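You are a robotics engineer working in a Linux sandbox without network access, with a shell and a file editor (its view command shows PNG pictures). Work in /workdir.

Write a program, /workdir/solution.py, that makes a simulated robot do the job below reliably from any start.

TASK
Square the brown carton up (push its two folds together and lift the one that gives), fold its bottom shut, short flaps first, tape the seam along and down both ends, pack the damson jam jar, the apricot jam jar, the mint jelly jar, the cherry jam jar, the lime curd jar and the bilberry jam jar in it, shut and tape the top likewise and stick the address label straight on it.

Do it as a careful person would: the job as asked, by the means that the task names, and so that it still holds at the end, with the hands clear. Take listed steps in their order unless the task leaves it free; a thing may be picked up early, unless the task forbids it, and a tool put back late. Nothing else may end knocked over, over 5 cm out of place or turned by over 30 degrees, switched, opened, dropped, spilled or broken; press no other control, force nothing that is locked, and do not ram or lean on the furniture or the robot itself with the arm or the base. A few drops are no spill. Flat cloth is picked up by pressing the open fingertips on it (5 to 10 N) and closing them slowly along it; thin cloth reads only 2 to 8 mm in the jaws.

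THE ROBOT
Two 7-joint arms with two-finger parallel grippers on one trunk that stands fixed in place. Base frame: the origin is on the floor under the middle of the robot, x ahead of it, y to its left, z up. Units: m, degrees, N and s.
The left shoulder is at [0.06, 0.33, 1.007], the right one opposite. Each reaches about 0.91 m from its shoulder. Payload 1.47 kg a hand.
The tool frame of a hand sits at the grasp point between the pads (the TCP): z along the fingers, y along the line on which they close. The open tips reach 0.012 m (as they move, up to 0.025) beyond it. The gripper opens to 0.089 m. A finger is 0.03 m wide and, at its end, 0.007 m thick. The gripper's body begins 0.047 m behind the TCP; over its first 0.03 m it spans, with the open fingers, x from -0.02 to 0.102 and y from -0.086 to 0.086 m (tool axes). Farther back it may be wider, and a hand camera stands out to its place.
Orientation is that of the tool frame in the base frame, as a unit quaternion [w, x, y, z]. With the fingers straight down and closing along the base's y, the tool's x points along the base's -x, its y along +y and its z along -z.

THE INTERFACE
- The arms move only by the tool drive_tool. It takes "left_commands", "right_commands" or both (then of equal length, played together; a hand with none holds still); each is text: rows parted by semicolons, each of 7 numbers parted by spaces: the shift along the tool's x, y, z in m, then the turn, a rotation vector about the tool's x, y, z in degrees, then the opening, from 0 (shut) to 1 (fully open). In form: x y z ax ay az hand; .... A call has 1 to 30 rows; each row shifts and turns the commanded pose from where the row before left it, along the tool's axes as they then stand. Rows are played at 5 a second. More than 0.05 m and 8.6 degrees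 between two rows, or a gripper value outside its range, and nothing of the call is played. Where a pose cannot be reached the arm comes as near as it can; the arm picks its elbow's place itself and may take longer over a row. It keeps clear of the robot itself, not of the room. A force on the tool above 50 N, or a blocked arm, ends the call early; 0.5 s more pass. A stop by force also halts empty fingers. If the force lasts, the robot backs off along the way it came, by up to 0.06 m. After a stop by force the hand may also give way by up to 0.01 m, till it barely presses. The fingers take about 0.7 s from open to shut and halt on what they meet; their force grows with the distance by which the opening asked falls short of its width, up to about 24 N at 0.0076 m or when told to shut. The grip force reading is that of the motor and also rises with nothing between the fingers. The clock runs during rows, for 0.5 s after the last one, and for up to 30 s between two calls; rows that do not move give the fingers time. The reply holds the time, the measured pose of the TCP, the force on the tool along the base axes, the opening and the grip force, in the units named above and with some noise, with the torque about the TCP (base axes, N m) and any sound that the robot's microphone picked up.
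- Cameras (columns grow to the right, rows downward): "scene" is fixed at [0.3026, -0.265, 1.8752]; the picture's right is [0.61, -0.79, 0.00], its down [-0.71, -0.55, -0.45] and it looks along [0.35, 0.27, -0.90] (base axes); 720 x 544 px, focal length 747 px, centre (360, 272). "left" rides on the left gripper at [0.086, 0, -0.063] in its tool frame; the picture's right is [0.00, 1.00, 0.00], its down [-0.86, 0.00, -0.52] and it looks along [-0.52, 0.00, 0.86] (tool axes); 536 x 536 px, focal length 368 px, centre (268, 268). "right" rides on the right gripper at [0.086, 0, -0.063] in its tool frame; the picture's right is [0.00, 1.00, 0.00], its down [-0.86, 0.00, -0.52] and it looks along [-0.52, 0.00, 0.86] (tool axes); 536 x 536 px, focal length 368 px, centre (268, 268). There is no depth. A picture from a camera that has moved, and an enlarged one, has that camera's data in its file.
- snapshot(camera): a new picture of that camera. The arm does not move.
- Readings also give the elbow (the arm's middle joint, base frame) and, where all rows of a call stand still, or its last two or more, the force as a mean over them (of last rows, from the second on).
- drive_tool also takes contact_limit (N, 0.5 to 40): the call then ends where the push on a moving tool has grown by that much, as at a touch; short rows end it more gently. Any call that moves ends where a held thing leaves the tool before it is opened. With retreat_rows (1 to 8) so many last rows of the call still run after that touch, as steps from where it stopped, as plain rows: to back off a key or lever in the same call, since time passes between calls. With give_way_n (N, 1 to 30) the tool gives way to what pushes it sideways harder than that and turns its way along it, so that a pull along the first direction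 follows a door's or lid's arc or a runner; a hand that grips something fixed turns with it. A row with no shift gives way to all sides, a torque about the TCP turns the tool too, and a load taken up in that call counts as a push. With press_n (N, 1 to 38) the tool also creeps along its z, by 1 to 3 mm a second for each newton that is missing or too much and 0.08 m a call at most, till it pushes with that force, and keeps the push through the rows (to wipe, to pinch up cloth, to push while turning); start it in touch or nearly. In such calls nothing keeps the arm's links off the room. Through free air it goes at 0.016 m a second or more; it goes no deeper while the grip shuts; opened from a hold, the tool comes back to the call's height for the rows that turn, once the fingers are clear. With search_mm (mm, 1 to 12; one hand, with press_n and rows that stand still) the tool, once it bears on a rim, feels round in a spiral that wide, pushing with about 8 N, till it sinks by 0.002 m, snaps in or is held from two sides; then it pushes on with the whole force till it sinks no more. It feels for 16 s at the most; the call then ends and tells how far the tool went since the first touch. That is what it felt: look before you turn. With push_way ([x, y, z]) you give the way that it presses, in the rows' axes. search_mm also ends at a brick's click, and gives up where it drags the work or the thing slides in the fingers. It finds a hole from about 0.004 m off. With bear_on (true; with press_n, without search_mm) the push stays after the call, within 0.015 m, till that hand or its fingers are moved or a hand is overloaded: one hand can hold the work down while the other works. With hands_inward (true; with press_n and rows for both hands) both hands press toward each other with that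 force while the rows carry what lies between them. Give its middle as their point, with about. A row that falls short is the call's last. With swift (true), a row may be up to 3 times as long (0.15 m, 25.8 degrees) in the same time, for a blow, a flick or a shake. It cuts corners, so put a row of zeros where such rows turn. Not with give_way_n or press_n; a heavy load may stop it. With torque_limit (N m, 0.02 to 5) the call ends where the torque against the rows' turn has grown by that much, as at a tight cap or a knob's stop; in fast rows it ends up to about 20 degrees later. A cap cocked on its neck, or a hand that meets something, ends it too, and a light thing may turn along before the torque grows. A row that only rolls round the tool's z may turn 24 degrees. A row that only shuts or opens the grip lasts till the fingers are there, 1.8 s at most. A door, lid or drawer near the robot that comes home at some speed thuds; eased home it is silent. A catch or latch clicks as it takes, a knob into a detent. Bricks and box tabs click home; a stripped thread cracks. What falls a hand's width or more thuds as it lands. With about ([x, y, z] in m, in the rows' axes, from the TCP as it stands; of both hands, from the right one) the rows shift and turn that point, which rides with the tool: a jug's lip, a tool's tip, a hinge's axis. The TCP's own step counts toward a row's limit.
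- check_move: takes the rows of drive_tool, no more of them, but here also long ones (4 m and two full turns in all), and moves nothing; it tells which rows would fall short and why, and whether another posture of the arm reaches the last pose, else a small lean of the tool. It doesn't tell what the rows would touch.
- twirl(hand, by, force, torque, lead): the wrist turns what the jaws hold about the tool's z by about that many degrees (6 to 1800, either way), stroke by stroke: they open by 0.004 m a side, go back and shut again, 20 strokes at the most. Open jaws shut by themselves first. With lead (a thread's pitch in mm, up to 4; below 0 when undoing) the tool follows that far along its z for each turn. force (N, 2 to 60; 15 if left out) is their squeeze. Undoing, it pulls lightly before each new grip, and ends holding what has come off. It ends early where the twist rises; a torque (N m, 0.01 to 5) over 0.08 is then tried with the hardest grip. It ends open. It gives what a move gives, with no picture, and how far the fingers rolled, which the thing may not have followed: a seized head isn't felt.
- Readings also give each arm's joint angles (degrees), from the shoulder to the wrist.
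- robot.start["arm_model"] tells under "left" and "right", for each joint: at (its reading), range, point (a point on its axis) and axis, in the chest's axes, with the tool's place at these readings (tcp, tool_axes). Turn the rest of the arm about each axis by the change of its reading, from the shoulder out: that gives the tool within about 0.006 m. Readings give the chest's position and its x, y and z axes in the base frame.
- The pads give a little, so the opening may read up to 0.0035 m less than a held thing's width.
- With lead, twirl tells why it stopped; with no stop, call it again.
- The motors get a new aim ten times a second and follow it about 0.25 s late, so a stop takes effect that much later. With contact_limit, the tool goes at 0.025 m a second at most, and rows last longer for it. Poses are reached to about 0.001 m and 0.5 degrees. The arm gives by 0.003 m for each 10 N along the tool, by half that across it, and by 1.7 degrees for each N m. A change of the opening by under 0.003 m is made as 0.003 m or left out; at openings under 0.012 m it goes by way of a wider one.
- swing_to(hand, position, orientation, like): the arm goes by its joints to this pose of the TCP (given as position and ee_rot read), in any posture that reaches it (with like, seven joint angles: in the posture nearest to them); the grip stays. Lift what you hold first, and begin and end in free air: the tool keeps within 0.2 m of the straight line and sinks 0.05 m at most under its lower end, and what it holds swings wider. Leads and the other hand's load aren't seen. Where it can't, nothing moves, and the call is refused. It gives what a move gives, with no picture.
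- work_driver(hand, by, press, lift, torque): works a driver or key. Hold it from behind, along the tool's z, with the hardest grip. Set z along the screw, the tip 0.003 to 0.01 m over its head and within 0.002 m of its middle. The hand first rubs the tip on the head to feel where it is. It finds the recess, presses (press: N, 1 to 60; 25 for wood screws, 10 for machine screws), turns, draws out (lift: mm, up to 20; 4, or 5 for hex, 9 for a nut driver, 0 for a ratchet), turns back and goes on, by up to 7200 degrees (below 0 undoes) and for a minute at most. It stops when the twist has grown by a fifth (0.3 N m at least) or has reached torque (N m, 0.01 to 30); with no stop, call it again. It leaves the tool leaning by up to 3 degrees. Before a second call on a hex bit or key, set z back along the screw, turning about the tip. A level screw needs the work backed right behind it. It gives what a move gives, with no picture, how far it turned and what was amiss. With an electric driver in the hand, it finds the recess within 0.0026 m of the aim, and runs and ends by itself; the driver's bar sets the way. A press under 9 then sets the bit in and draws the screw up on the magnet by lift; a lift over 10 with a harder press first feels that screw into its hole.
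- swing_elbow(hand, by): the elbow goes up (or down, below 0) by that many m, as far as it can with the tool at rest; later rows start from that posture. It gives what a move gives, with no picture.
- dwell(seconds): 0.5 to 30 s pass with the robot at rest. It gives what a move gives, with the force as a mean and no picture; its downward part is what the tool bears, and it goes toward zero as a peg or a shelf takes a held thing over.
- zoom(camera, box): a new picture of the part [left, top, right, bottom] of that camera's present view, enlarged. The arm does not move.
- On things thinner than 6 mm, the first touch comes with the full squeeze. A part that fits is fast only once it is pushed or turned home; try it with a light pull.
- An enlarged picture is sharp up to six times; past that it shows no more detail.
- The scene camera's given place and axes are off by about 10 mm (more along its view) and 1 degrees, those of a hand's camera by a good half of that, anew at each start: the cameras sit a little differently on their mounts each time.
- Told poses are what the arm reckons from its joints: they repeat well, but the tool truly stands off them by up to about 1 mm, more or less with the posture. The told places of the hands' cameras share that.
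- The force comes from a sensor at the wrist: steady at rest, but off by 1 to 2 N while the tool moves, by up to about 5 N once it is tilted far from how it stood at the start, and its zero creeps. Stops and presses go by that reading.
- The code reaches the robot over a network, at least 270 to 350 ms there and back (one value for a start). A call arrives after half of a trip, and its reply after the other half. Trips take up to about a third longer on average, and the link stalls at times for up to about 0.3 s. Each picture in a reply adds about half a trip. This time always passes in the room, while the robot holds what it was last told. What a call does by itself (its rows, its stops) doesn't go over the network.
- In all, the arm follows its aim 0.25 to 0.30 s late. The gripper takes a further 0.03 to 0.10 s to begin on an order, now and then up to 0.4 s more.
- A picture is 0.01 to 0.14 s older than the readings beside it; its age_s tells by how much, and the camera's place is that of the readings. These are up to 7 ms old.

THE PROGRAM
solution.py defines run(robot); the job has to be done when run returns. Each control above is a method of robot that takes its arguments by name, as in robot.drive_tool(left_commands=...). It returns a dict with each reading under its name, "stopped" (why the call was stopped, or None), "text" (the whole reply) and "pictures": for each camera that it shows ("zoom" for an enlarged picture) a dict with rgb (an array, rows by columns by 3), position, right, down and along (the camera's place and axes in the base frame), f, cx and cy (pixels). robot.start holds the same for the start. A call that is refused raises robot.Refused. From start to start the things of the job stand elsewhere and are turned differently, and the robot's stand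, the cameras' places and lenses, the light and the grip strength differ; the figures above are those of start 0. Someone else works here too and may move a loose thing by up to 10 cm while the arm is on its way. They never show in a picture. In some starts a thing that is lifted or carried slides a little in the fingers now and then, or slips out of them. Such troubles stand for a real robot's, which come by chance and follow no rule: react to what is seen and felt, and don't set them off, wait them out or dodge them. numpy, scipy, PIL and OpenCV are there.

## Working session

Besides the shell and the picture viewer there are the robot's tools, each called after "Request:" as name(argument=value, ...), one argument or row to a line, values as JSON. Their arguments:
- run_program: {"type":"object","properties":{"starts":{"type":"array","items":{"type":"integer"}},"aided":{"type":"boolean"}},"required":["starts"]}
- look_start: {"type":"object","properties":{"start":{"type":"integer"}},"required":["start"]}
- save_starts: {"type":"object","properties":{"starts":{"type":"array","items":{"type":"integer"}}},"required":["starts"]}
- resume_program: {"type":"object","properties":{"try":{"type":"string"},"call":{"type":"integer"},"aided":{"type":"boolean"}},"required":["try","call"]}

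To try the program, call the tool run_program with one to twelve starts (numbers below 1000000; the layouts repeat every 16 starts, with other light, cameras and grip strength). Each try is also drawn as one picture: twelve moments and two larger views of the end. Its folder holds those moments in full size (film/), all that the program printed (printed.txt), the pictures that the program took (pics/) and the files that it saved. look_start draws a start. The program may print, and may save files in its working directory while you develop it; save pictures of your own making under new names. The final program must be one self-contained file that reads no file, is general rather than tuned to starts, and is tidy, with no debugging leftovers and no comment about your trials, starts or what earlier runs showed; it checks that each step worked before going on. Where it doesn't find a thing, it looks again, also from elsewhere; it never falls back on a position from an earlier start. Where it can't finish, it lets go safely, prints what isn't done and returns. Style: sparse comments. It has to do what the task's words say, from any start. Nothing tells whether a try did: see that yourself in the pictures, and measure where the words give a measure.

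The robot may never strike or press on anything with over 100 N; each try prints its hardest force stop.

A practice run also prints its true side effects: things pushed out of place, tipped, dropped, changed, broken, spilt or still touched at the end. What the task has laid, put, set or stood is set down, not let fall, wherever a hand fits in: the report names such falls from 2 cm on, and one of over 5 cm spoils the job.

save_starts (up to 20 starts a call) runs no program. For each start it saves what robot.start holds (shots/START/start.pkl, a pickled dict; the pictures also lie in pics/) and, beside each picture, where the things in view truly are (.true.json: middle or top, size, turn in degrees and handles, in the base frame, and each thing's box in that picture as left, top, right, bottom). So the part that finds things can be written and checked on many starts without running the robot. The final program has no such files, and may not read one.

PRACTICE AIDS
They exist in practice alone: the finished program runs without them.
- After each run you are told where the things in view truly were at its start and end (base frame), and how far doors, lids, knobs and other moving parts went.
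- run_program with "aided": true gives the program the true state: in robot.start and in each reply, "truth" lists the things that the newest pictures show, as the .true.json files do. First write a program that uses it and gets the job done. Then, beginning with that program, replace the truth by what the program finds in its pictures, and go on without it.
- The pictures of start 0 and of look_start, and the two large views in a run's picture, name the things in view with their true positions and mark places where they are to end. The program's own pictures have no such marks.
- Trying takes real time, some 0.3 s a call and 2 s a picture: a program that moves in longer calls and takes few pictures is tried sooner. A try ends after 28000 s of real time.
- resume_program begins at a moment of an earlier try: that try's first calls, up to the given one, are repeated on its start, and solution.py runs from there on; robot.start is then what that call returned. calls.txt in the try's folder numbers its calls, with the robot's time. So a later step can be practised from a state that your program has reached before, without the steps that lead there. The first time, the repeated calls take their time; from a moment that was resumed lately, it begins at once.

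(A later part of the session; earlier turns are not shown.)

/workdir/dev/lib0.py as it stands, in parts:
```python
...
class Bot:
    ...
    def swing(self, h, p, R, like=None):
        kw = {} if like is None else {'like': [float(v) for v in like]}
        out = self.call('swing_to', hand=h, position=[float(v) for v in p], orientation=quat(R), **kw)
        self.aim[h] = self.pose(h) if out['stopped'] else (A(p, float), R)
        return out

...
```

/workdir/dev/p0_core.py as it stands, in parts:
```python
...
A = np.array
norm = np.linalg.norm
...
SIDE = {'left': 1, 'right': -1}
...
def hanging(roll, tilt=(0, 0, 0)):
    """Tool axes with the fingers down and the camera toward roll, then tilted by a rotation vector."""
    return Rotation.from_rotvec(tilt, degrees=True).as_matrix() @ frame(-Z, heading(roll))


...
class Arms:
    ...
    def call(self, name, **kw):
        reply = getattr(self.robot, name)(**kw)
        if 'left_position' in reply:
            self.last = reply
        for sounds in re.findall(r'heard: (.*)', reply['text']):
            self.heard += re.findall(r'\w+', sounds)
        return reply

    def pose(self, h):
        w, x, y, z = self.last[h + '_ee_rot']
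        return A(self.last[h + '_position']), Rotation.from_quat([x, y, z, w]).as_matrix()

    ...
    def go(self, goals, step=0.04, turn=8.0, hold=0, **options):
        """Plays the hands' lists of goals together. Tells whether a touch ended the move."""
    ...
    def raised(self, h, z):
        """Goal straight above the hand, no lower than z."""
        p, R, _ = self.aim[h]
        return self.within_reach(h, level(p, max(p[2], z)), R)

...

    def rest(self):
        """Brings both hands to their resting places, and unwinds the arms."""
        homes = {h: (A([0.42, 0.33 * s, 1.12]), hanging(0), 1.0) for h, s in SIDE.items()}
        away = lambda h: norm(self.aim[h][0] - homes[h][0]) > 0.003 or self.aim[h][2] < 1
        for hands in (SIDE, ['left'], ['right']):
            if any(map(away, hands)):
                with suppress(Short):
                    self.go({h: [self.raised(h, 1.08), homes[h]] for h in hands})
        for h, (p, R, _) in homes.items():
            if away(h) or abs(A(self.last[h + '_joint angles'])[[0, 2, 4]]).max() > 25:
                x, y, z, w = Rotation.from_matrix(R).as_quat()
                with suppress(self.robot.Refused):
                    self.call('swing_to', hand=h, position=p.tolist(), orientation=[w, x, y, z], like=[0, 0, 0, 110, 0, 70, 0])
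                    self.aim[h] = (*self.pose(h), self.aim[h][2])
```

```bash
cd /workdir/dev; sed -n 451,900p p2_job.py; cat p4_run.py; cat mk.sh b.sh
```

```text
    def take_jar(self, h, goal):
        self.arms.move(h, *backed(goal, 0.055))
        if self.arms.move(h, *goal, contact_limit=6):
            raise Snag('something is in the way of a jar')
        self.arms.grip(h, JAR_WIDTH)
        self.arms.move(h, goal[0] + 0.07 * Z, step=0.02)

    def headroom(self):
        return 0.92 if self.state == 'flat' else 1.0

    def set_down(self, h, goal, clear, touch=3):
        """Lowers a held thing from clear above the goal till it stands. Tells how much too high it is."""
        self.arms.move(h, *moved(goal, clear * Z)[:2])
        self.arms.move(h, *moved(goal, -0.008 * Z)[:2], step=0.005, contact_limit=touch)
        return self.arms.pose(h)[0][2] - goal[0][2]

    def put(self, h, goal, height):
        """Carries the held thing to the goal, sets it down and leaves it."""
        arms = self.arms
        self.travel(h, moved(goal, 0.09 * Z)[:2], height)
        self.set_down(h, goal, 0.03)
        arms.release(h, arms.holding[h] + 0.014)
        arms.move(h, *backed(goal, 0.1)[:2])

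    def park(self, name, blocked):
        """Moves the jar to a free place, from where the upright hand can take it later."""
        h, lean = self.pick_jar(name, LEANS)
        spots = self.spots[~blocked]
        spots = spots[[self.arms.reaches(h, level(p, 0.93), hanging(0)) for p in spots]]
        room = KDTree(self.obstacles(name)[:, :2]).query(spots[:, :2])[0]
        merit = np.minimum(room, 0.075) - 0.08 * norm(spots - self.jars[name], axis=1)
        for k in np.argsort(-merit)[:60]:
            _, goal, _, gap = self.best_grip(name, spots[k], [h], [lean])
            if room[k] > 0.036 and gap > 0.008:
                self.put(h, goal, self.headroom() - 0.035)
                self.jars[name] = level(goal[0], LID)
                return
        raise Snag('there is no free place for the %s jar' % name)

    def leaning_room(self, h, goal, others):
        """How much room the hand and its wrist have on the way to the goal."""
        p, R, _ = goal
        arms = self.arms
        if not (arms.reaches(h, p, R) and arms.reaches(h, *backed(goal, 0.1))) or norm(arms.stretch(h, p, R)) < 0.27 or abs(arms.wound(h, p, R)) > 135:
            return -1
        return min(clearance(others, [backed(goal, d) for d in (0, 0.05, 0.1)]), norm(others - p + WRIST * R[:, 2], axis=1).min() - 0.08)

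    def stand_jar(self, jar):
        """Stands a fallen jar up. If the hand has no room to lean over its lid, it lays it where there is."""
        others, grips = self.obstacles(), fallen_grips()
        choices = [(self.leaning_room(h, seat(jar, FALLEN)(*grip), others), h, grip, rights) for h in SIDE for grip, rights in grips]
        room, h, grip, rights = max(choices, key=lambda c: (min(c[0], 0.006), c[3], SIDE[c[1]] * jar[1] > 0, min(c[0], 0.012)))
        if room < 0.001:
            raise Snag('there is no way to grip the fallen jar')
        inside = np.minimum(self.spots - self.spots.min(0), self.spots.max(0) - self.spots)[:, :2].min(1) > 0.03
        merit = np.minimum(KDTree(others[:, :2]).query(self.spots[:, :2])[0], 0.1) - 0.08 * norm(self.spots - level(jar, LID), axis=1)
        height, turn, needs = (LID - 0.0325, rot(Y, -90), [grip]) if rights else (FALLEN, np.eye(3), [grip, grips[0][0]])
        for spot in self.spots[np.argsort(0.04 * self.in_the_way(self.spots) - inside - merit)[:2000:7]]:
            seats = [seat([*spot[:2], yaw], height, turn) for yaw in range(0, 360, 30)]
            goals = [at(*grip) for at in seats if all(self.leaning_room(h, at(*need), others) > 0.012 for need in needs)]
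            if goals:
                goal = seat(jar, FALLEN)(*grip)
                self.travel(h, backed(goal, 0.1), self.headroom())
                self.take_jar(h, goal)
                # Pointing straight away from the shoulder, a low hand would have to flip its wrist.
                return self.put(h, min(goals, key=lambda g: abs(abs(self.arms.wound(h, *g[:2])) - 60 * rights)), self.headroom())
        raise Snag('there is no free place for the fallen jar')

    def awkward(self, name):
        return self.best_grip(name, self.jars[name], SIDE, [0])[3] < 0.005

    def make_room(self):
        """Moves jars that stand in the way or out of easy reach to the sides, and the flat carton clear of the rest."""
        seen = True
        for _ in range(20):
            shift, _, goals, covered = self.plan_squaring()
            covered += [(self.flat, (0.137, 0.205))] * bool(shift.any())
            blocking = self.in_the_way(A(list(self.jars.values())), goals, covered)
            names = [name for name, blocks in zip(self.jars, blocking) if blocks or self.awkward(name)]
            if names:
                ease = lambda name: min(self.best_grip(name, self.jars[name], SIDE, LEANS)[3], 0.012) + 0.01 * abs(self.jars[name][1])
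                self.park(max(names, key=ease), self.in_the_way(self.spots, goals, covered, 0.008))
                seen = False
            elif not seen:
                self.survey()
                seen = True
            elif shift.any():
                self.slide_flat(shift)
                self.survey()
            else:
                return
        raise Snag('there is no room to open the carton')

    def slot(self, name, h):
        """The place in the carton for this jar that leaves the others within reach of their hands."""
        at = seat(self.carton, JAR_GRIP + 0.007)
        slots = [at(A([u, v, 0]), hanging(-90 if v > 0 else 90))[:2] for u, v in SLOTS]
        slots = [s for s in slots if all(norm((s[0] - p)[:2]) > 0.03 for p in self.packed.values())]
        hands = {other: 'left' if p[1] > 0 else 'right' for other, p in self.jars.items()} | {name: h}
        if len(slots) < len(hands):
            raise Snag('there is no room in the carton')
        costs = [[norm(self.arms.stretch(hand, *s)) ** 8 for s in slots] for hand in hands.values()]
        goal = slots[linear_sum_assignment(costs)[1][list(hands).index(name)]]
        for p in self.packed.values():
            apart = level(goal[0] - p, 0)
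            goal = moved(goal, unit(apart) * np.clip(0.055 - norm(apart), 0, 0.005))
        return goal

    def pack(self, name):
        arms = self.arms
        if name in self.packed:
            return
        if self.awkward(name):
            self.park(name, self.in_the_way(self.spots))
        h, _ = self.pick_jar(name, [0])
        goal = self.slot(name, h)
        above = arms.within_reach(h, *moved(goal, 0.19 * Z))
        arms.go({h: [arms.raised(h, 1.0), above]})
        if self.set_down(h, goal, 0.085, 4) > 0.015:
            raise Snag('the %s jar does not go down into the carton' % name)
        arms.release(h, 0.058)
        arms.go({h: [moved(goal, 0.085 * Z), moved(goal, 0.13 * Z), (*above[:2], 1.0)]}, hold=1)
        self.packed[name] = level(goal[0], PACKED_LID)
        del self.jars[name]
        self.follow_packed([self.view(h)])
        arms.move(h, A([0.48, 0.3 * SIDE[h], 1.02]))

    def follow_packed(self, views):
        """Notes where the jars stand in the carton. Tells which of them are not to be seen."""
        lids = [c for view in views for c, _ in find_lids(view, PACKED_LID)]
        missing = []
        for name, p in self.packed.items():
            near = [c for c in lids if norm(c - p) < 0.025]
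            if near:
                self.packed[name] = np.median(near, 0)
            else:
                missing.append(name)
        return missing

    def check_packing(self):
        self.arms.rest()
        above = self.look_down('left', level(self.carton, PACKED_LID), X, 0.34)
        missing = self.follow_packed([above] + self.find_carton())
        missing += [name for name, p in self.packed.items() if rectangle_distance(p, self.carton, (LONG, WIDE)) > 0]
        if missing:
            raise Snag('the %s jar does not stand in the carton' % missing[0])

    # The carton

    def slide_flat(self, shift):
        arms = self.arms
        press = lambda gap: touch(level(self.flat, TABLE + 0.008), Z, hanging(0), 0.8, gap)
        self.travel('left', press(0.025), 0.92)
        arms.move('left', *press(-0.002), step=0.005, hold=1)
        arms.move('left', *arms.shifted('left', shift), step=0.008, hold=1)
        arms.move('left', *arms.shifted('left', 0.15 * Z))

    def square(self):
        arms = self.arms
        self.make_room()
        advance = self.plan_squaring()[1]
        ready, steps, _, end = squaring(self.flat, advance, self.work[0])
        arms.both([{h: arms.within_reach(h, *moved(goal, 0.2 * Z)) for h, goal in ready.items()},
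                   {h: moved(goal, 0.06 * Z) for h, goal in ready.items()}])
        if arms.both([ready], contact_limit=8):
            raise Snag('something is in the way at the folds')
        arms.both(steps[:1], step=0.005)
        arms.check_clasp(6)
        arms.both(steps[1:])
        # Bent well past square, the walls spring back to square.
        arc = lambda angle: 0.17 * A([0, -cos(angle), sin(angle)])
        bent = lambda angle, lift=0.0: moved(steps[-1]['right'], arc(angle) - arc(104) + lift * Z)
        left = steps[-1]['left']
        arms.go({'left': [moved(left, A([0, 0.02, 0.015])), moved(left, A([0, 0.04, 0.06])), moved(left, A([0, 0.16, 0.2]))],
                 'right': [bent(108), bent(110), bent(112)]}, step=0.02)
        arms.go({'right': [bent(120), bent(128)]}, step=0.012)
        arms.go({'right': [bent(135), bent(142), bent(150)]}, step=0.004, contact_limit=10)
        arms.go({'right': [bent(angle, 0.0003 * (140 - angle)) for angle in range(130, 70, -10)] +
                          [moved(bent(80), A([0, -0.03, 0.08]))]}, step=0.012)
        self.carton, self.height, self.state = end - [0, 0.115, 0], LYING, 'tube'

    def stand_up(self):
        """Takes the lying tube between the fingertips and stands it on its top flaps."""
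        arms = self.arms
        start, end = self.carton, A([self.work[0] - 0.025, 0.03, 0])
        lying = lambda squeeze, lift=0.0, tilt=28: pair(seat(start, LYING + lift), clasp(0.122, 0, tilt, squeeze, 1))
        standing = lambda squeeze, lift=0.0: pair(seat(end, ON_FLAPS + lift, rot(Y, 90)), clasp(0.122, 0, 0, squeeze, 1))
        arms.rest()
        arms.both([lying(-0.03, 0.16), lying(-0.03, 0.02), lying(-0.02)])
        arms.both([lying(0.005)], step=0.008, hold=2)
        arms.check_clasp(3)
        arms.both([lying(0.005, 0.12, 15)], step=0.02)
        arms.both([pair(seat(start + k * (end - start), LYING + 0.12, rot(Y, 90 * k)), clasp(0.122, 0, 15 * (1 - k), 0.005, 1))
                   for k in np.linspace(0, 1, 16)[1:]])
        arms.both([standing(0.005, 0.012)], step=0.02)
        arms.both([standing(0.005, 0.001)], step=0.004, hold=1)
        arms.both([standing(-0.02)], step=0.008)
        arms.both([standing(-0.04, 0.05), standing(-0.06, 0.2)])
        self.carton, self.height, self.state = end - [0, 0, 90], ON_FLAPS, 'open'

    def bend(self, action, before, after):
        """Brings the flaps from one state into the next, and checks that they stay so."""
        if self.state == before:
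            self.arms.rest()
            action()
            self.state = after
        views = self.find_carton()
        self.state = max((after, before), key=lambda state: box_outline(state, self.height).fit(views, self.carton, 0.004, 1)[1])
        if self.state == before:
            raise Snag('the flaps have sprung back')

    def spread_flaps(self):
        """Takes the long flaps, brings the carton to the work place by them, and bends them outward."""
        arms = self.arms
        start = self.carton
        astray = norm((start - self.work)[:2]) > 0.015 or abs(start[2] - WORK_YAW) > 5
        end = self.work if astray else start
        leans = (30, -8 if start[2] < -50 else 10)
        at = seat(start, self.height)
        above = pair(at, flap_pinches(0, 0.6, leans, 0.06))
        arms.both([{h: moved(goal, A([0, 0.12 * SIDE[h], 0.02])) for h, goal in above.items()}, above])
        arms.both([pair(at, flap_pinches(0, 0.6, leans))], step=0.02)
        if astray:
            arms.both([pair(at, flap_pinches(0, 0, leans))], hold=4)
            arms.both([pair(seat(start + k * (end - start), self.height + 0.012), flap_pinches(0, 0, leans)) for k in np.linspace(0, 1, 16)])
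            at = seat(end, self.height)
            arms.both([pair(at, flap_pinches(0, 0, leans))], step=0.006, hold=1)
        arms.both([pair(at, flap_pinches(angle, 0.15, leans)) for angle in np.r_[0, 0, 0:76:6.25, 75:34:-8]])
        arms.both([pair(at, flap_pinches(35, 0.5, leans, beyond)) for beyond in (0, 0, 0.06)], step=0.02)
        self.carton = end

    def fold(self):
        """Folds the short flaps in and the long ones over them."""
        arms = self.arms
        at = seat(self.carton, self.height)
        near = lambda goal, *by: at(*moved(goal, A(by)))
        ready = short_flap_pushes(0, 0.02)
        arms.both([{'left': near(ready['left'], -0.03, 0.1, 0.07), 'right': near(ready['right'], -0.02, -0.12, 0.12)},
                   {'left': near(ready['left'], 0, 0, 0.05), 'right': near(ready['right'], -0.02, 0, 0.04)}, pair(at, ready)])
        arms.both([pair(at, short_flap_pushes(angle)) for angle in np.linspace(0, 97, 14)], hold=1)
        held = short_flap_pushes(97)
        long = lambda h, *angles: [at(*long_flap_push(h, angle)) for angle in angles]
        first, second = long_flap_push('right', -38, 0.02), long_flap_push('left', -38, 0.02)
        arms.go({'right': [near(held['right'], -0.06, 0, 0.04), near((held['right'][0], first[1]), -0.08, -0.22, 0.06),
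                           near(first, 0, -0.04, 0.01), at(*first)] + long('right', *range(-35, 81, 10), 80)})
        arms.go({'left': [at(*backed(held['left'], 0.12)), near(second, 0, 0.05, 0.13), near(second, 0, 0.04, 0.01), at(*second)],
                 'right': long('right', 80, 90, 93, 93)})
        arms.go({'left': long('left', *range(-35, 86, 10), 92)}, hold=1)
        arms.go({h: long(h, 80, 70, 60, 50, 40, 30) + [near(long_flap_push(h, 30), 0, 0.08 * s, 0.08)] for h, s in SIDE.items()})

    def turn_over(self):
        arms = self.arms
        start, end = self.carton, self.work
        lifted = 0.94

        def grasp(k, z, squeeze):
            """The hands after share k of the half turn, with the gripped point at height z."""
            pose, turn = start + k * (end - start), rot(Y, -180 * k)
            return pair(seat(pose, z, turn), clasp(WIDE, 0, 40 * (1 - 2 * k), squeeze, -1))
        low, high = ON_FLAPS - 0.02, UPRIGHT + 0.02
        arms.both([grasp(0, 1.05, -0.08), grasp(0, low + 0.03, -0.025), grasp(0, low, -0.02)])
        arms.both([grasp(0, low, 0.005)], step=0.008, hold=2)
        arms.check_clasp(3)
        arms.both([grasp(0, lifted, 0.005)], step=0.02)
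        arms.both([grasp(k, lifted, 0.005) for k in np.linspace(0, 1, 30)[1:]])
        arms.both([grasp(1, high + 0.015, 0.005)], step=0.02)
        arms.both([grasp(1, high, 0.005)], step=0.004, hold=1)
        arms.both([grasp(1, high, -0.02)], step=0.008)
        arms.both([grasp(1, high + 0.04, -0.03), grasp(1, 1.0, -0.07)])
        self.carton, self.height, self.state = end, UPRIGHT, 'open'

    # Taping

    def take_gun(self):
        """Lifts the tape gun. Gives a function that checks that it still sits in the fingers as it was gripped."""
        arms = self.arms
        for _ in range(3):
            view = self.look_down('right', place([[-0.16, 0.032, 0.78]], self.gun)[0], heading(self.gun[2]))
            seen = find_gun([view])
            if seen is None:
                raise Snag('the tape gun is not where it was')
            shift, self.gun = norm((seen - self.gun)[:2]), seen
            if shift < 0.02:
                break
        goal = *gun_grip(self.gun), 0.6
        arms.go({'right': [moved(goal, 0.12 * Z), moved(goal, 0.045 * Z)]})
        if arms.move('right', *goal, contact_limit=6):
            raise Snag('something is in the way of the tape gun')
        arms.grip('right', 0.022)
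        self.gun_home = self.gun if self.gun_home is None else self.gun_home
        view = self.view('right')
        gauge = hub_gauge(view, self.gun)
        rim = gauge(view)
        if np.ptp(np.sort(rim)[1:-1]) > 0.005:
            raise Snag('the tape gun is held in the wrong place')
        arms.move('right', goal[0] + 0.08 * Z, step=0.02)

        def check_seat():
            if np.sort(abs(gauge(self.view('right')) - rim))[-2] > 0.003:
                raise Snag('the tape gun has slid in the fingers')
        return check_seat

    def tape(self):
        """The left hand holds the flaps down while the right one rolls the tape up the far end, along and down."""
        arms = self.arms
        arms.rest()
        roller = Roller(arms, self.carton, self.height)
        front, side = rot(Y, -35) @ hanging(0), rot(X, -35) @ hanging(-90)
        hold = lambda u, R, opening, gap: roller.at(*touch(A([u, 0, HIGH]), Z, R, opening, gap))
        aside = 0.15 * roller.axes[:, 1]
        check_seat = self.take_gun()
        try:
            arms.move('right', *roller.beside, hold=1)
            check_seat()
            arms.move('left', *hold(-0.06, front, 1, 0.11))
            arms.go({'left': [hold(-0.06, front, o, gap) for o, gap in ((1, 0.06), (0.9, 0.03), (0.6, 0.01), (0.4, -0.006))]}, step=0.008)
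            roller.come()
            check_seat()
            roller.climb()
            self.state = 'shut'
            arms.go({'left': [hold(-0.07, front, 0.4, 0.04), moved(hold(-0.07, front, 0.5, 0.06), aside), moved(hold(0.02, side, 0.5, 0.06), aside)]})
            roller.roll((-0.02, HIGH, 90, 35))
            roller.roll((-0.095, HIGH, 90, 57))
            arms.go({'left': [hold(0.02, side, 0.5, gap) for gap in (0.04, 0.01, 0.002, -0.007)]}, hold=1)
            roller.descend()
        finally:
            if 'right' in arms.holding:
                roller.leave()
                self.gun = self.gun_home
                self.put('right', gun_grip(self.gun), 0.86)
        arms.go({'left': [hold(0.02, side, 0.5, 0.02), moved(hold(0.02, side, 0.5, 0.12), aside)]})
        arms.rest()
        if taped_share(self.find_carton(), self.carton, self.height + HIGH) < 0.9 or roller.torn:
            raise Snag('the tape does not cover the seam')

    # The label

    def thumb(self, along, gap):
        """The shut right hand on the label, so far from its far end."""
        return seat(self.carton, self.height)(*touch(LABEL_END - along * X, Z, rot(X, 20) @ hanging(0), 0, gap))

    def press_label(self, along):
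        arms = self.arms
        arms.go({'right': [self.thumb(along, gap) for gap in (0.03, 0.015, 0.006)]}, hold=1)
        if not arms.move('right', *self.thumb(along, -0.012), step=0.0015, contact_limit=4):
            raise Snag('the carton is not under the label')
        arms.move('right', *arms.shifted('right', -0.002 * Z))

    def lay_label(self):
        """Takes the label by its overhanging third and lays it on the carton, far end first."""
        arms = self.arms
        arms.rest()
        seen, whiteness = find_label([self.look_down('left', level(self.label, FEEDER_TOP), X, 0.26)])
        if whiteness < 0.9:
            raise Snag('the label is not where it was')
        self.label = seen
        tab = rot(Y, 32)

        def pinch(hinge, swing, opening=None):
            """The hand on the label's near third, whose crease lies at hinge."""
            R = tab @ rot(Z, swing) @ frame(X, Y)
            return hinge - 0.021 * tab[:, 0] - tip(0) * R[:, 2], R, opening
        feeder, crease = seat(self.label, FEEDER_TOP), -0.019 * X
        peeling = [crease + [-0.02, 0, 0.02], crease + [-0.07, 0, 0.05], crease + [-0.07, 0, 0.17]]
        for swing in (0, 20, -20, 40, -40, 55):
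            way = [feeder(*pinch(hinge, swing)) for hinge in [crease - 0.05 * X] + peeling]
            if min(norm(arms.stretch('left', *goal[:2])) for goal in way) > 0.25:
                break
        self.travel('left', feeder(*pinch(crease + [-0.05, 0, 0.01], swing, 0.6)), 0.93)
        arms.move('left', *feeder(*pinch(crease, swing)), step=0.01)
        arms.move('left', opening=0, hold=4)
        arms.go({'left': way[1:]}, step=0.012)
        at = seat(self.carton, self.height)
        laying = lambda angle, lift=0.0: at(*pinch(LABEL_END + 0.076 * A([-cos(angle), 0, sin(angle)]) + lift * Z, swing))
        self.travel('left', laying(63, 0.025), 1.0, hold=2)
        arms.go({'left': [laying(63, -0.002)] + [laying(angle) for angle in range(58, 0, -7)]}, step=0.008, hold=1)
        self.travel('right', moved(self.thumb(0.02, 0.04), -0.1 * Y), 0.95)
        self.press_label(0.02)
        arms.move('left', opening=0.14, hold=3)
        end, back = arms.aim['left'][0], -rot(Z, self.carton[2]) @ tab[:, 0]
        arms.move('left', end + 0.03 * back, step=0.005)
        with suppress(Short):
            arms.go({'left': [(end + 0.06 * back,), (end + 0.06 * back + [0.04, 0.2, 0.1], hanging(90))]})

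    def seen_label(self):
        """The label's pose, if it lies on the carton."""
        middle = seat(self.carton, self.height)(LABEL_END - 0.057 * X, np.eye(3))[0]
        self.arms.rest()
        seen, whiteness = find_label([self.look_down('left', middle, X)], middle[2], middle)
        self.arms.rest()
        return seen if whiteness > 0.9 else None

    def stick_label(self):
        arms = self.arms
        laid = self.retries and self.seen_label() is not None
        if not laid:
            self.lay_label()
        for along in (0.057, 0.095) + (0.02,) * bool(laid):
            arms.move('right', *arms.shifted('right', 0.03 * Z))
            self.press_label(along)
        arms.move('right', *arms.shifted('right', 0.08 * Z))
        seen = self.seen_label()
        if seen is None or abs(wrap(seen[2] - self.carton[2], 180)) > 8:
            raise Snag('the label does not lie straight on the carton')

    # The whole job

    def let_go(self):
        """Puts back what the hands hold and takes them out of the way."""
        arms = self.arms
        idle = [h for h in SIDE if h not in arms.holding]
        if idle:
            arms.go({h: [(None, None, min(1, arms.gap(h) / STROKE + 0.15))] for h in idle}, hold=3)
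            with suppress(Short):
                arms.go({h: [arms.within_reach(h, *moved(backed(arms.aim[h], 0.04), up * Z)) for up in (0, 0.08)] for h in idle}, step=0.02)
        for h in list(arms.holding):
            self.put(h, arms.taken[h], 1.05)
        arms.rest()

    def attempt(self, step):
        """Does a step. After a snag it lets go, looks at everything afresh and tries again."""
        for self.retries in range(ROUNDS):
            try:
                if self.retries:
                    self.let_go()
                    if step != self.survey:
                        self.survey()
                return step()
            except (Snag, self.arms.robot.Refused) as snag:
                print('At %.0f s: %s.' % (self.arms.last['clock'], snag))
        raise Snag('it did not work out in %d attempts' % ROUNDS)

    def steps(self):
        spread, fold = partial(self.bend, self.spread_flaps, 'open', 'spread'), partial(self.bend, self.fold, 'spread', 'folded')
        jobs = {'square the carton up': [self.survey, self.square, self.find_carton],
                'fold the bottom shut': [self.stand_up, self.find_carton, spread, fold],
                'tape the bottom': [self.tape],
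                'turn the carton over': [self.turn_over, self.find_carton, spread],
                **{'pack the %s jar' % name: [partial(self.pack, name)] for name in JARS},
                'shut the top': [self.check_packing, fold],
                'tape the top': [self.tape],
                'stick the label on': [self.stick_label]}
        return [(name, step) for name, steps in jobs.items() for step in steps]


def run(robot):
    job = Job(robot)
    steps = job.steps()
    for k, (_, step) in enumerate(steps):
        try:
            job.attempt(step)
        except Snag as snag:
            print('Stopped, as %s. Not done: %s.' % (snag, ', '.join(dict.fromkeys(name for name, _ in steps[k:]))))
            with suppress(Snag, robot.Refused):
                job.let_go()
            return
    print('The carton is packed, taped and labelled.')
#!/bin/bash
# usage: mk.sh file1 file2 ...
cd /workdir/dev; cat "$@" > /workdir/solution.py; python3 -m py_compile /workdir/solution.py
#!/bin/bash
# b.sh "config line" [extra.py] : dev build
cd /workdir/dev; sed "s/^#CONFIG/$1/" p3_dev.py | sed "/^#EXTRA/r ${2:-/dev/null}" | cat p0_core.py p1_vision.py p2_job.py - > /workdir/solution.py; python3 -m py_compile /workdir/solution.py
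```

```bash
cd /workdir/dev; for f in p0_core p1_vision p2_job; do cp $f.py $f.v6; done
python3 - <<'E'
s=open('p0_core.py').read()
old=s[s.index("    def rest(self):"):]
new='''    def swing(self, h, p, R):
        """Takes the arm to the pose by its joints, which also unwinds it."""
        x, y, z, w = Rotation.from_matrix(R).as_quat()
        with suppress(self.robot.Refused):
            self.call('swing_to', hand=h, position=p.tolist(), orientation=[w, x, y, z], like=[0, 0, 0, 110, 0, 70, 0])
            self.aim[h] = (*self.pose(h), self.aim[h][2])

    def rest(self):
        """Brings both hands to their resting places."""
        homes = {h: (A([0.42, 0.33 * s, 1.12]), hanging(0), 1.0) for h, s in SIDE.items()}
        away = lambda h: norm(self.aim[h][0] - homes[h][0]) > 0.003 or self.aim[h][2] < 1
        for _ in range(3):
            for hands in (SIDE, ['left'], ['right']):
                if any(map(away, hands)):
                    with suppress(Short):
                        self.go({h: [self.raised(h, 1.08), homes[h]] for h in hands})
            for h in SIDE:
                if away(h) or abs(A(self.last[h + '_joint angles'])[[0, 2, 4]]).max() > 25:
                    self.swing(h, *homes[h][:2])
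            if not any(map(away, SIDE)):
                return
'''
open('p0_core.py','w').write(s.replace(old,new))
E
./mk.sh p0_core.py p1_vision.py p2_job.py p4_run.py; cd ..; wc solution.py; python3 -m pyflakes solution.py 2>&1 | head; python3 - <<'E'
import ast,re
src=open('/workdir/solution.py').read()
t=ast.parse(src)
names=[n.name for n in ast.walk(t) if isinstance(n,(ast.FunctionDef,ast.ClassDef))]
for n in t.body:
    if isinstance(n,ast.Assign):
        for x in ast.walk(n.targets[0]):
            if isinstance(x,ast.Name): names.append(x.id)
for n in names:
    if len(re.findall(r'\b'+n+r'\b',src))<2: print('unused',n)
print(max(map(len,src.splitlines())))
E
```

```text
 1618  9881 78800 solution.py
python3.13: No module named pyflakes
151
```

Request:
run_program(
  starts=[116,117,118,119,120,121,122,123,124,125,126,127],
  aided=false,
)

```text
start 116: the program ran to its end; ended at 1417 s after 552 calls; force stops 1, the hardest at 50 N; side effects: none; picture: runs/059_start116/film.png
truly, at the start (base frame, m): brown carton middle [0.655, -0.015, 0.742], turned -90.0 degrees; damson jam jar middle [0.535, 0.164, 0.772], turned -124.0 degrees; brown carton inside top [0.61, -0.015, 0.828], turned -90.0 degrees; apricot jam jar middle [0.837, 0.034, 0.772], turned 15.0 degrees; mint jelly jar middle [0.839, -0.064, 0.772], turned 158.0 degrees; cherry jam jar middle [0.583, -0.373, 0.772], turned 162.0 degrees; lime curd jar middle [0.667, -0.371, 0.772], turned 56.0 degrees; bilberry jam jar middle [0.812, -0.361, 0.772], turned -153.0 degrees; address label middle [0.68, 0.285, 0.816], turned -90.0 degrees; brown carton back bottom flap middle [0.561, -0.185, 0.752], turned to 0.0 degrees (shut 90.0, open 0.0); brown carton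 right bottom flap middle [0.565, -0.22, 0.745], turned to -0.0 degrees (shut 90.0, open 0.0); brown carton back wall middle [0.655, -0.185, 0.752], turned to 178.0 degrees (shut 90.0, open 0.0); brown carton front bottom flap middle [0.561, -0.015, 0.742], turned to 0.0 degrees (shut 90.0, open 0.0); brown carton left bottom flap middle [0.565, 0.02, 0.749], turned to 0.0 degrees (shut 90.0, open 0.0)
truly, at the end (base frame, m): brown carton middle [0.57, -0.072, 0.792], turned 165.0 degrees; address label middle [0.585, 0.056, 0.845], turned -105.0 degrees; brown carton right top flap middle [0.518, 0.03, 0.839], turned to 89.8 degrees (shut 90.0, open 0.0); brown carton back top flap middle [0.608, 0.053, 0.843], turned to 90.1 degrees (shut 90.0, open 0.0); brown carton front top flap middle [0.581, -0.03, 0.843], turned to 90.1 degrees (shut 90.0, open 0.0); brown carton right wall middle [0.477, 0.042, 0.792], turned to 91.7 degrees (shut 90.0, open 0.0); brown carton back wall middle [0.619, 0.095, 0.792], turned to 88.3 degrees (shut 90.0, open 0.0)
truly, parts that move: brown carton back bottom flap turns from 90 (shut) to 0 (open) degrees: 0 at the start, -32.1 to 90.3 on the way, 90 at the end; brown carton right bottom flap turns from 90 (shut) to 0 (open) degrees: -0 at the start, -0 to 95.2 on the way, 89.7 at the end; brown carton back wall turns from 90 (shut) to 0 (open) degrees: 178 at the start, 45.1 to 178 on the way, 88.3 at the end; brown carton front bottom flap turns from 90 (shut) to 0 (open) degrees: 0 at the start, -33.2 to 90.3 on the way, 90 at the end; brown carton left bottom flap turns from 90 (shut) to 0 (open) degrees: 0 at the start, 0 to 94.7 on the way, 89.7 at the end; brown carton left wall turns from 90 (shut) to 0 (open)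 degrees: 2 at the start, 2 to 109.5 on the way, 91.7 at the end; brown carton back top flap turns from 90 (shut) to 0 (open) degrees: 0 at the start, -33.3 to 90.3 on the way, 90.1 at the end; brown carton right wall turns from 90 (shut) to 0 (open) degrees: 2 at the start, 2 to 134.9 on the way, 91.7 at the end
At 260 s: stopped in row 24 (right hand): the force on the tool passed its limit at 50 N (the readings are from after the stop); the commanded pose is now the measured one.
At 793 s: a thing slipped out of the right hand.
At 1017 s: the right hand missed its grip.
The carton is packed, taped and labelled.

start 117: the program ran to its end; ended at 1016 s after 417 calls; force stops 0; side effects: none; picture: runs/059_start117/film.png
truly, at the start (base frame, m): damson jam jar middle [0.745, 0.082, 0.772], turned -52.0 degrees; brown carton inside top [0.462, 0.08, 0.828], turned -79.0 degrees; apricot jam jar middle [0.703, 0.254, 0.772], turned 119.0 degrees; mint jelly jar middle [0.461, 0.293, 0.772], turned 168.0 degrees; cherry jam jar middle [0.446, -0.267, 0.772], turned 158.0 degrees; lime curd jar middle [0.558, -0.25, 0.772], turned -44.0 degrees; bilberry jam jar middle [0.693, -0.238, 0.772], turned -55.0 degrees; address label middle [0.506, 0.41, 0.816], turned -89.0 degrees; brown carton back bottom flap middle [0.445, -0.096, 0.752], turned to 0.0 degrees (shut 90.0, open 0.0); brown carton back wall middle [0.537, -0.079, 0.752], turned to 178.0 degrees (shut 90.0, open 0.0); brown carton left bottom flap middle [0.411, 0.106, 0.749], turned to 0.0 degrees (shut 90.0, open 0.0); brown carton back top flap middle [0.629, -0.062, 0.752], turned to 0.0 degrees (shut 90.0, open 0.0); brown carton front bottom flap middle [0.414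, 0.071, 0.742], turned to 0.0 degrees (shut 90.0, open 0.0); brown carton left wall middle [0.5, 0.123, 0.749], turned to 2.0 degrees (shut 90.0, open 0.0); red tape gun middle [0.578, -0.385, 0.769], turned 0.0 degrees; brown carton left top flap middle [0.588, 0.139, 0.749], turned to 0.0 degrees (shut 90.0, open 0.0)
truly, at the end (base frame, m): brown carton middle [0.531, -0.073, 0.792], turned 166.0 degrees; address label middle [0.549, 0.057, 0.845], turned -105.0 degrees; label feeder middle [0.532, 0.41, 0.777], turned -89.0 degrees; red tape gun middle [0.581, -0.384, 0.769], turned 0.0 degrees; brown carton right top flap middle [0.477, 0.029, 0.839], turned to 89.8 degrees (shut 90.0, open 0.0); brown carton back top flap middle [0.567, 0.053, 0.843], turned to 90.1 degrees (shut 90.0, open 0.0); brown carton front top flap middle [0.541, -0.031, 0.843], turned to 90.1 degrees (shut 90.0, open 0.0); brown carton back wall middle [0.577, 0.095, 0.792], turned to 88.5 degrees (shut 90.0, open 0.0); brown carton right wall middle [0.436, 0.041, 0.792], turned to 91.5 degrees (shut 90.0, open 0.0)
truly, parts that move: brown carton back bottom flap turns from 90 (shut) to 0 (open) degrees: 0 at the start, -33.9 to 90.3 on the way, 90 at the end; brown carton back wall turns from 90 (shut) to 0 (open) degrees: 178 at the start, 45.1 to 178 on the way, 88.5 at the end; brown carton left bottom flap turns from 90 (shut) to 0 (open) degrees: 0 at the start, 0 to 90.9 on the way, 89.7 at the end; brown carton back top flap turns from 90 (shut) to 0 (open) degrees: 0 at the start, -33 to 90.3 on the way, 90.1 at the end; brown carton front bottom flap turns from 90 (shut) to 0 (open) degrees: 0 at the start, -33.5 to 90.3 on the way, 90 at the end; brown carton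 left wall turns from 90 (shut) to 0 (open) degrees: 2 at the start, 2 to 109.5 on the way, 91.5 at the end; brown carton left top flap turns from 90 (shut) to 0 (open) degrees: 0 at the start, -1.5 to 96.2 on the way, 89.8 at the end; brown carton front top flap turns from 90 (shut) to 0 (open) degrees: 0 at the start, -33.1 to 90.3 on the way, 90.1 at the end
At 359 s: the tape gun has slid in the fingers.
The carton is packed, taped and labelled.

start 118: the program ran to its end; ended at 936 s after 379 calls; force stops 0; side effects: none; picture: runs/059_start118/film.png
truly, at the start (base frame, m): brown carton middle [0.581, 0.021, 0.742], turned -62.0 degrees; damson jam jar middle [0.511, 0.301, 0.772], turned -16.0 degrees; brown carton inside top [0.541, 0.0, 0.828], turned -62.0 degrees; apricot jam jar middle [0.502, 0.209, 0.772], turned -145.0 degrees; mint jelly jar middle [0.692, 0.221, 0.772], turned 93.0 degrees; cherry jam jar middle [0.497, -0.3, 0.772], turned -4.0 degrees; lime curd jar middle [0.66, -0.29, 0.772], turned 46.0 degrees; bilberry jam jar middle [0.76, -0.3, 0.772], turned 103.0 degrees; address label middle [0.65, 0.34, 0.816], turned -78.0 degrees; brown carton back bottom flap middle [0.577, -0.173, 0.752], turned to 0.0 degrees (shut 90.0, open 0.0); brown carton front bottom flap middle [0.498, -0.023, 0.742], turned to 0.0 degrees (shut 90.0, open 0.0); brown carton left bottom flap middle [0.485, 0.01, 0.749], turned to 0.0 degrees (shut 90.0, open 0.0); brown carton back wall middle [0.66, -0.13, 0.752], turned to 178.0 degrees (shut 90.0, open 0.0); brown carton left wall middle [0.564, 0.052, 0.749], turned to 2.0 degrees (shut 90.0, open 0.0); brown carton back top flap middle [0.743, -0.086, 0.752], turned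 to 0.0 degrees (shut 90.0, open 0.0); brown carton front top flap middle [0.664, 0.065, 0.742], turned to 0.0 degrees (shut 90.0, open 0.0)
truly, at the end (base frame, m): brown carton middle [0.524, -0.072, 0.792], turned 164.0 degrees; address label middle [0.545, 0.054, 0.845], turned -106.0 degrees; brown carton right top flap middle [0.475, 0.032, 0.839], turned to 89.8 degrees (shut 90.0, open 0.0); brown carton back top flap middle [0.565, 0.052, 0.843], turned to 90.1 degrees (shut 90.0, open 0.0); brown carton front top flap middle [0.536, -0.03, 0.843], turned to 90.1 degrees (shut 90.0, open 0.0); label feeder middle [0.675, 0.346, 0.777], turned -78.0 degrees; brown carton back wall middle [0.577, 0.094, 0.792], turned to 88.4 degrees (shut 90.0, open 0.0); brown carton right wall middle [0.434, 0.045, 0.792], turned to 91.6 degrees (shut 90.0, open 0.0); red tape gun middle [0.629, -0.435, 0.769], turned 0.0 degrees
truly, parts that move: brown carton back bottom flap turns from 90 (shut) to 0 (open) degrees: 0 at the start, -33.1 to 90.3 on the way, 90 at the end; brown carton front bottom flap turns from 90 (shut) to 0 (open) degrees: 0 at the start, -33 to 90.3 on the way, 90 at the end; brown carton left bottom flap turns from 90 (shut) to 0 (open) degrees: 0 at the start, -0.1 to 95.7 on the way, 89.7 at the end; brown carton back wall turns from 90 (shut) to 0 (open) degrees: 178 at the start, 45.6 to 178 on the way, 88.4 at the end; brown carton left wall turns from 90 (shut) to 0 (open) degrees: 2 at the start, 2 to 110.9 on the way, 91.6 at the end; brown carton back top flap turns from 90 (shut) to 0 (open) degrees: 0 at the start, -32.4 to 90.3 on the way, 90.1 at the end; brown carton front top flap turns from 90 (shut) to 0 (open) degrees: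 0 at the start, -32.6 to 90.3 on the way, 90.1 at the end; brown carton right bottom flap turns from 90 (shut) to 0 (open) degrees: -0 at the start, -0 to 96.1 on the way, 89.7 at the end
The carton is packed, taped and labelled.

start 119: the program ran to its end; ended at 1193 s after 484 calls; force stops 0; side effects: none; picture: runs/059_start119/film.png
truly, at the start (base frame, m): brown carton middle [0.605, 0.085, 0.742], turned -90.0 degrees; damson jam jar middle [0.458, 0.333, 0.772], turned 129.0 degrees; brown carton inside top [0.56, 0.085, 0.828], turned -90.0 degrees; apricot jam jar middle [0.779, 0.159, 0.772], turned -10.0 degrees; mint jelly jar middle [0.763, 0.256, 0.772], turned -133.0 degrees; cherry jam jar middle [0.784, -0.215, 0.772], turned -85.0 degrees; lime curd jar middle [0.489, -0.253, 0.772], turned 7.0 degrees; bilberry jam jar middle [0.695, -0.262, 0.772], turned -99.0 degrees; address label middle [0.63, 0.385, 0.816], turned -90.0 degrees; brown carton left bottom flap middle [0.515, 0.12, 0.749], turned to 0.0 degrees (shut 90.0, open 0.0); brown carton front bottom flap middle [0.511, 0.085, 0.742], turned to 0.0 degrees (shut 90.0, open 0.0); brown carton left wall middle [0.605, 0.12, 0.749], turned to 2.0 degrees (shut 90.0, open 0.0); label feeder middle [0.656, 0.385, 0.777], turned -90.0 degrees; brown carton back bottom flap middle [0.511, -0.085, 0.752], turned to 0.0 degrees (shut 90.0, open 0.0); brown carton left top flap middle [0.695, 0.12, 0.749], turned to 0.0 degrees (shut 90.0, open 0.0); brown carton front top flap middle [0.699, 0.085, 0.742], turned to 0.0 degrees (shut 90.0, open 0.0)
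truly, at the end (base frame, m): brown carton middle [0.532, -0.075, 0.792], turned 166.0 degrees; address label middle [0.546, 0.052, 0.845], turned -104.0 degrees; brown carton right top flap middle [0.477, 0.028, 0.839], turned to 89.8 degrees (shut 90.0, open 0.0); brown carton back top flap middle [0.564, 0.051, 0.843], turned to 90.1 degrees (shut 90.0, open 0.0); label feeder middle [0.656, 0.385, 0.777], turned -90.0 degrees; brown carton front top flap middle [0.543, -0.034, 0.843], turned to 90.1 degrees (shut 90.0, open 0.0); red tape gun middle [0.631, -0.384, 0.769], turned 0.0 degrees; brown carton back wall middle [0.574, 0.093, 0.792], turned to 90.2 degrees (shut 90.0, open 0.0); brown carton right wall middle [0.435, 0.039, 0.792], turned to 89.8 degrees (shut 90.0, open 0.0)
truly, parts that move: brown carton left bottom flap turns from 90 (shut) to 0 (open) degrees: 0 at the start, 0 to 90 on the way, 89.7 at the end; brown carton front bottom flap turns from 90 (shut) to 0 (open) degrees: 0 at the start, -33.9 to 90.3 on the way, 90 at the end; brown carton left wall turns from 90 (shut) to 0 (open) degrees: 2 at the start, 2 to 107.8 on the way, 89.8 at the end; brown carton back bottom flap turns from 90 (shut) to 0 (open) degrees: 0 at the start, -33.2 to 90.3 on the way, 90 at the end; brown carton left top flap turns from 90 (shut) to 0 (open) degrees: 0 at the start, -0.4 to 95.5 on the way, 89.8 at the end; brown carton front top flap turns from 90 (shut) to 0 (open) degrees: 0 at the start, -32.5 to 90.3 on the way, 90.1 at the end; brown carton back wall turns from 90 (shut) to 0 (open) degrees: 178 at the start, 45.3 to 178 on the way, 90.2 at the end; brown carton back top flap turns from 90 (shut) to 0 (open) degrees: 0 at the start,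 -32.9 to 90.3 on the way, 90.1 at the end
At 382 s: the tape gun has slid in the fingers.
At 461 s: the tape gun has slid in the fingers.
At 699 s: the left hand missed its grip.
The carton is packed, taped and labelled.

start 120: the program ran to its end; ended at 718 s after 318 calls; force stops 0; side effects: none; picture: runs/059_start120/film.png
truly, at the start (base frame, m): brown carton middle [0.596, 0.074, 0.742], turned -75.0 degrees; damson jam jar middle [0.456, 0.206, 0.772], turned 66.0 degrees; brown carton inside top [0.553, 0.062, 0.828], turned -75.0 degrees; apricot jam jar middle [0.463, 0.293, 0.772], turned -164.0 degrees; mint jelly jar middle [0.437, 0.375, 0.772], turned -40.0 degrees; cherry jam jar middle [0.458, -0.276, 0.772], turned -75.0 degrees; lime curd jar middle [0.561, -0.321, 0.772], turned -91.0 degrees; bilberry jam jar middle [0.751, -0.314, 0.772], turned -21.0 degrees; address label middle [0.599, 0.351, 0.816], turned -114.0 degrees; brown carton back bottom flap middle [0.55, -0.115, 0.752], turned to 0.0 degrees (shut 90.0, open 0.0); brown carton front bottom flap middle [0.506, 0.049, 0.742], turned to 0.0 degrees (shut 90.0, open 0.0); brown carton left bottom flap middle [0.5, 0.084, 0.749], turned to 0.0 degrees (shut 90.0, open 0.0); label feeder middle [0.623, 0.341, 0.777], turned -114.0 degrees; brown carton left wall middle [0.587, 0.108, 0.749], turned to 2.0 degrees (shut 90.0, open 0.0); brown carton back wall middle [0.641, -0.09, 0.752], turned to 178.0 degrees (shut 90.0, open 0.0)
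truly, at the end (base frame, m): brown carton middle [0.538, -0.071, 0.876], turned -11.0 degrees; damson jam jar middle [0.48, 0.466, 0.772], turned 132.0 degrees; brown carton inside top [0.554, 0.014, 0.921], turned -11.0 degrees; apricot jam jar middle [0.463, 0.293, 0.772], turned -164.0 degrees; mint jelly jar middle [0.437, 0.375, 0.772], turned -40.0 degrees; cherry jam jar middle [0.458, -0.276, 0.772], turned -75.0 degrees; lime curd jar middle [0.561, -0.321, 0.772], turned -91.0 degrees; bilberry jam jar middle [0.76, -0.29, 0.772], turned -70.0 degrees; address label middle [0.599, 0.351, 0.816], turned -114.0 degrees; brown carton back bottom flap middle [0.559, 0.07, 0.958], turned to 45.3 degrees (shut 90.0, open 0.0); brown carton front bottom flap middle [0.544, -0.038, 0.954], turned to 51.3 degrees (shut 90.0, open 0.0); brown carton left bottom flap middle [0.474, 0.03, 0.924], turned to 88.6 degrees (shut 90.0, open 0.0); brown carton back wall middle [0.565, 0.1, 0.876], turned to 88.3 degrees (shut 90.0, open 0.0); brown carton left wall middle [0.432, 0.037, 0.876], turned to 91.7 degrees (shut 90.0, open 0.0); label feeder middle [0.623, 0.341, 0.777], turned -114.0 degrees; red tape gun middle [0.579, -0.434, 0.769], turned 0.0 degrees
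truly, parts that move: brown carton back bottom flap turns from 90 (shut) to 0 (open) degrees: 0 at the start, -32.9 to 90 on the way, 45.3 at the end; brown carton front bottom flap turns from 90 (shut) to 0 (open) degrees: 0 at the start, -32.9 to 90 on the way, 51.3 at the end; brown carton left bottom flap turns from 90 (shut) to 0 (open) degrees: 0 at the start, -0.1 to 91.7 on the way, 88.6 at the end; brown carton left wall turns from 90 (shut) to 0 (open) degrees: 2 at the start, 2 to 108.9 on the way, 91.7 at the end; brown carton back wall turns from 90 (shut) to 0 (open) degrees: 178 at the start, 45.3 to 178 on the way, 88.3 at the end; brown carton back top flap turns from 90 (shut) to 0 (open) degrees: 0 at the start, 0 to 0.6 on the way, 0.6 at the end; brown carton left top flap turns from 90 (shut) to 0 (open) degrees: 0 at the start, -0.1 to 0 on the way, -0.1 at the end; brown carton front top flap turns from 90 (shut) to 0 (open) degrees: 0 at the start, 0 to 2.2 on the way, 2.2 at the end
At 322 s: the tape gun has slid in the fingers.
At 401 s: the tape gun has slid in the fingers.
At 479 s: the tape gun has slid in the fingers.
At 555 s: the tape gun has slid in the fingers.
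At 634 s: the tape gun has slid in the fingers.
At 711 s: the tape gun has slid in the fingers.
Stopped, as it did not work out in 6 attempts. Not done: tape the bottom, turn the carton over, pack the damson jam jar, pack the apricot jam jar, pack the mint jelly jar, pack the cherry jam jar, pack the lime curd jar, pack the bilberry jam jar, shut the top, tape the top, stick the label on.

start 121: the program ran to its end; ended at 1199 s after 476 calls; force stops 0; side effects: none; picture: runs/059_start121/film.png
truly, at the start (base frame, m): brown carton middle [0.555, 0.035, 0.742], turned -90.0 degrees; damson jam jar middle [0.459, 0.311, 0.772], turned 0.0 degrees; brown carton inside top [0.51, 0.035, 0.828], turned -90.0 degrees; apricot jam jar middle [0.512, 0.218, 0.772], turned 157.0 degrees; mint jelly jar middle [0.405, 0.188, 0.772], turned -2.0 degrees; cherry jam jar middle [0.609, -0.313, 0.772], turned 14.0 degrees; lime curd jar middle [0.738, -0.115, 0.772], turned -150.0 degrees; bilberry jam jar middle [0.737, -0.283, 0.772], turned 7.0 degrees; address label middle [0.58, 0.335, 0.816], turned -90.0 degrees; brown carton back bottom flap middle [0.461, -0.135, 0.752], turned to 0.0 degrees (shut 90.0, open 0.0); brown carton back wall middle [0.555, -0.135, 0.752], turned to 178.0 degrees (shut 90.0, open 0.0); brown carton back top flap middle [0.649, -0.135, 0.752], turned to 0.0 degrees (shut 90.0, open 0.0); brown carton left bottom flap middle [0.465, 0.07, 0.749], turned to 0.0 degrees (shut 90.0, open 0.0); brown carton front bottom flap middle [0.461, 0.035, 0.742], turned to 0.0 degrees (shut 90.0, open 0.0); brown carton left wall middle [0.555, 0.07, 0.749], turned to 2.0 degrees (shut 90.0, open 0.0); label feeder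 middle [0.606, 0.335, 0.777], turned -90.0 degrees
truly, at the end (base frame, m): brown carton middle [0.533, -0.076, 0.792], turned 165.0 degrees; address label middle [0.548, 0.051, 0.845], turned -105.0 degrees; label feeder middle [0.607, 0.335, 0.777], turned -90.0 degrees; red tape gun middle [0.579, -0.434, 0.769], turned 0.0 degrees; brown carton right top flap middle [0.479, 0.029, 0.839], turned to 89.9 degrees (shut 90.0, open 0.0); brown carton back top flap middle [0.566, 0.05, 0.843], turned to 90.1 degrees (shut 90.0, open 0.0); brown carton front top flap middle [0.544, -0.034, 0.843], turned to 90.1 degrees (shut 90.0, open 0.0); brown carton back wall middle [0.578, 0.092, 0.792], turned to 90.2 degrees (shut 90.0, open 0.0); brown carton right wall middle [0.438, 0.04, 0.792], turned to 89.8 degrees (shut 90.0, open 0.0)
truly, parts that move: brown carton back bottom flap turns from 90 (shut) to 0 (open) degrees: 0 at the start, -32.6 to 90.3 on the way, 90 at the end; brown carton back wall turns from 90 (shut) to 0 (open) degrees: 178 at the start, 45 to 178 on the way, 90.2 at the end; brown carton back top flap turns from 90 (shut) to 0 (open) degrees: 0 at the start, -32.6 to 90.3 on the way, 90.1 at the end; brown carton left bottom flap turns from 90 (shut) to 0 (open) degrees: 0 at the start, -0.1 to 94.9 on the way, 89.7 at the end; brown carton front bottom flap turns from 90 (shut) to 0 (open) degrees: 0 at the start, -33.3 to 90.3 on the way, 90 at the end; brown carton left wall turns from 90 (shut) to 0 (open) degrees: 2 at the start, 2 to 110 on the way, 89.8 at the end; brown carton front top flap turns from 90 (shut) to 0 (open) degrees: 0 at the start, -32.7 to 90.3 on the way, 90.1 at the end; brown carton right wall turns from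 90 (shut) to 0 (open) degrees: 2 at the start, 2 to 135 on the way, 89.8 at the end
At 86 s: a thing slipped out of the right hand.
At 188 s: a thing slipped out of the left hand.
At 520 s: the tape gun has slid in the fingers.
The carton is packed, taped and labelled.

start 122: the program ran to its end; ended at 996 s after 402 calls; force stops 0; side effects: none; picture: runs/059_start122/film.png
truly, at the start (base frame, m): damson jam jar middle [0.504, 0.217, 0.772], turned -12.0 degrees; brown carton inside top [0.605, 0.028, 0.828], turned -95.0 degrees; apricot jam jar middle [0.839, 0.051, 0.772], turned -109.0 degrees; mint jelly jar middle [0.814, 0.159, 0.772], turned 132.0 degrees; cherry jam jar middle [0.493, -0.321, 0.772], turned 57.0 degrees; lime curd jar middle [0.667, -0.305, 0.772], turned -4.0 degrees; bilberry jam jar middle [0.835, -0.071, 0.772], turned -32.0 degrees; address label middle [0.532, 0.356, 0.816], turned -90.0 degrees; brown carton back bottom flap middle [0.541, -0.137, 0.752], turned to 0.0 degrees (shut 90.0, open 0.0); brown carton right bottom flap middle [0.542, -0.172, 0.745], turned to -0.0 degrees (shut 90.0, open 0.0); brown carton back wall middle [0.634, -0.145, 0.752], turned to 178.0 degrees (shut 90.0, open 0.0); brown carton left bottom flap middle [0.563, 0.067, 0.749], turned to 0.0 degrees (shut 90.0, open 0.0); brown carton front bottom flap middle [0.556, 0.033, 0.742], turned to 0.0 degrees (shut 90.0, open 0.0); brown carton back top flap middle [0.728, -0.153, 0.752], turned to 0.0 degrees (shut 90.0, open 0.0); red tape gun middle [0.628, -0.435, 0.769], turned 0.0 degrees; label feeder middle [0.558, 0.356, 0.777], turned -90.0 degrees
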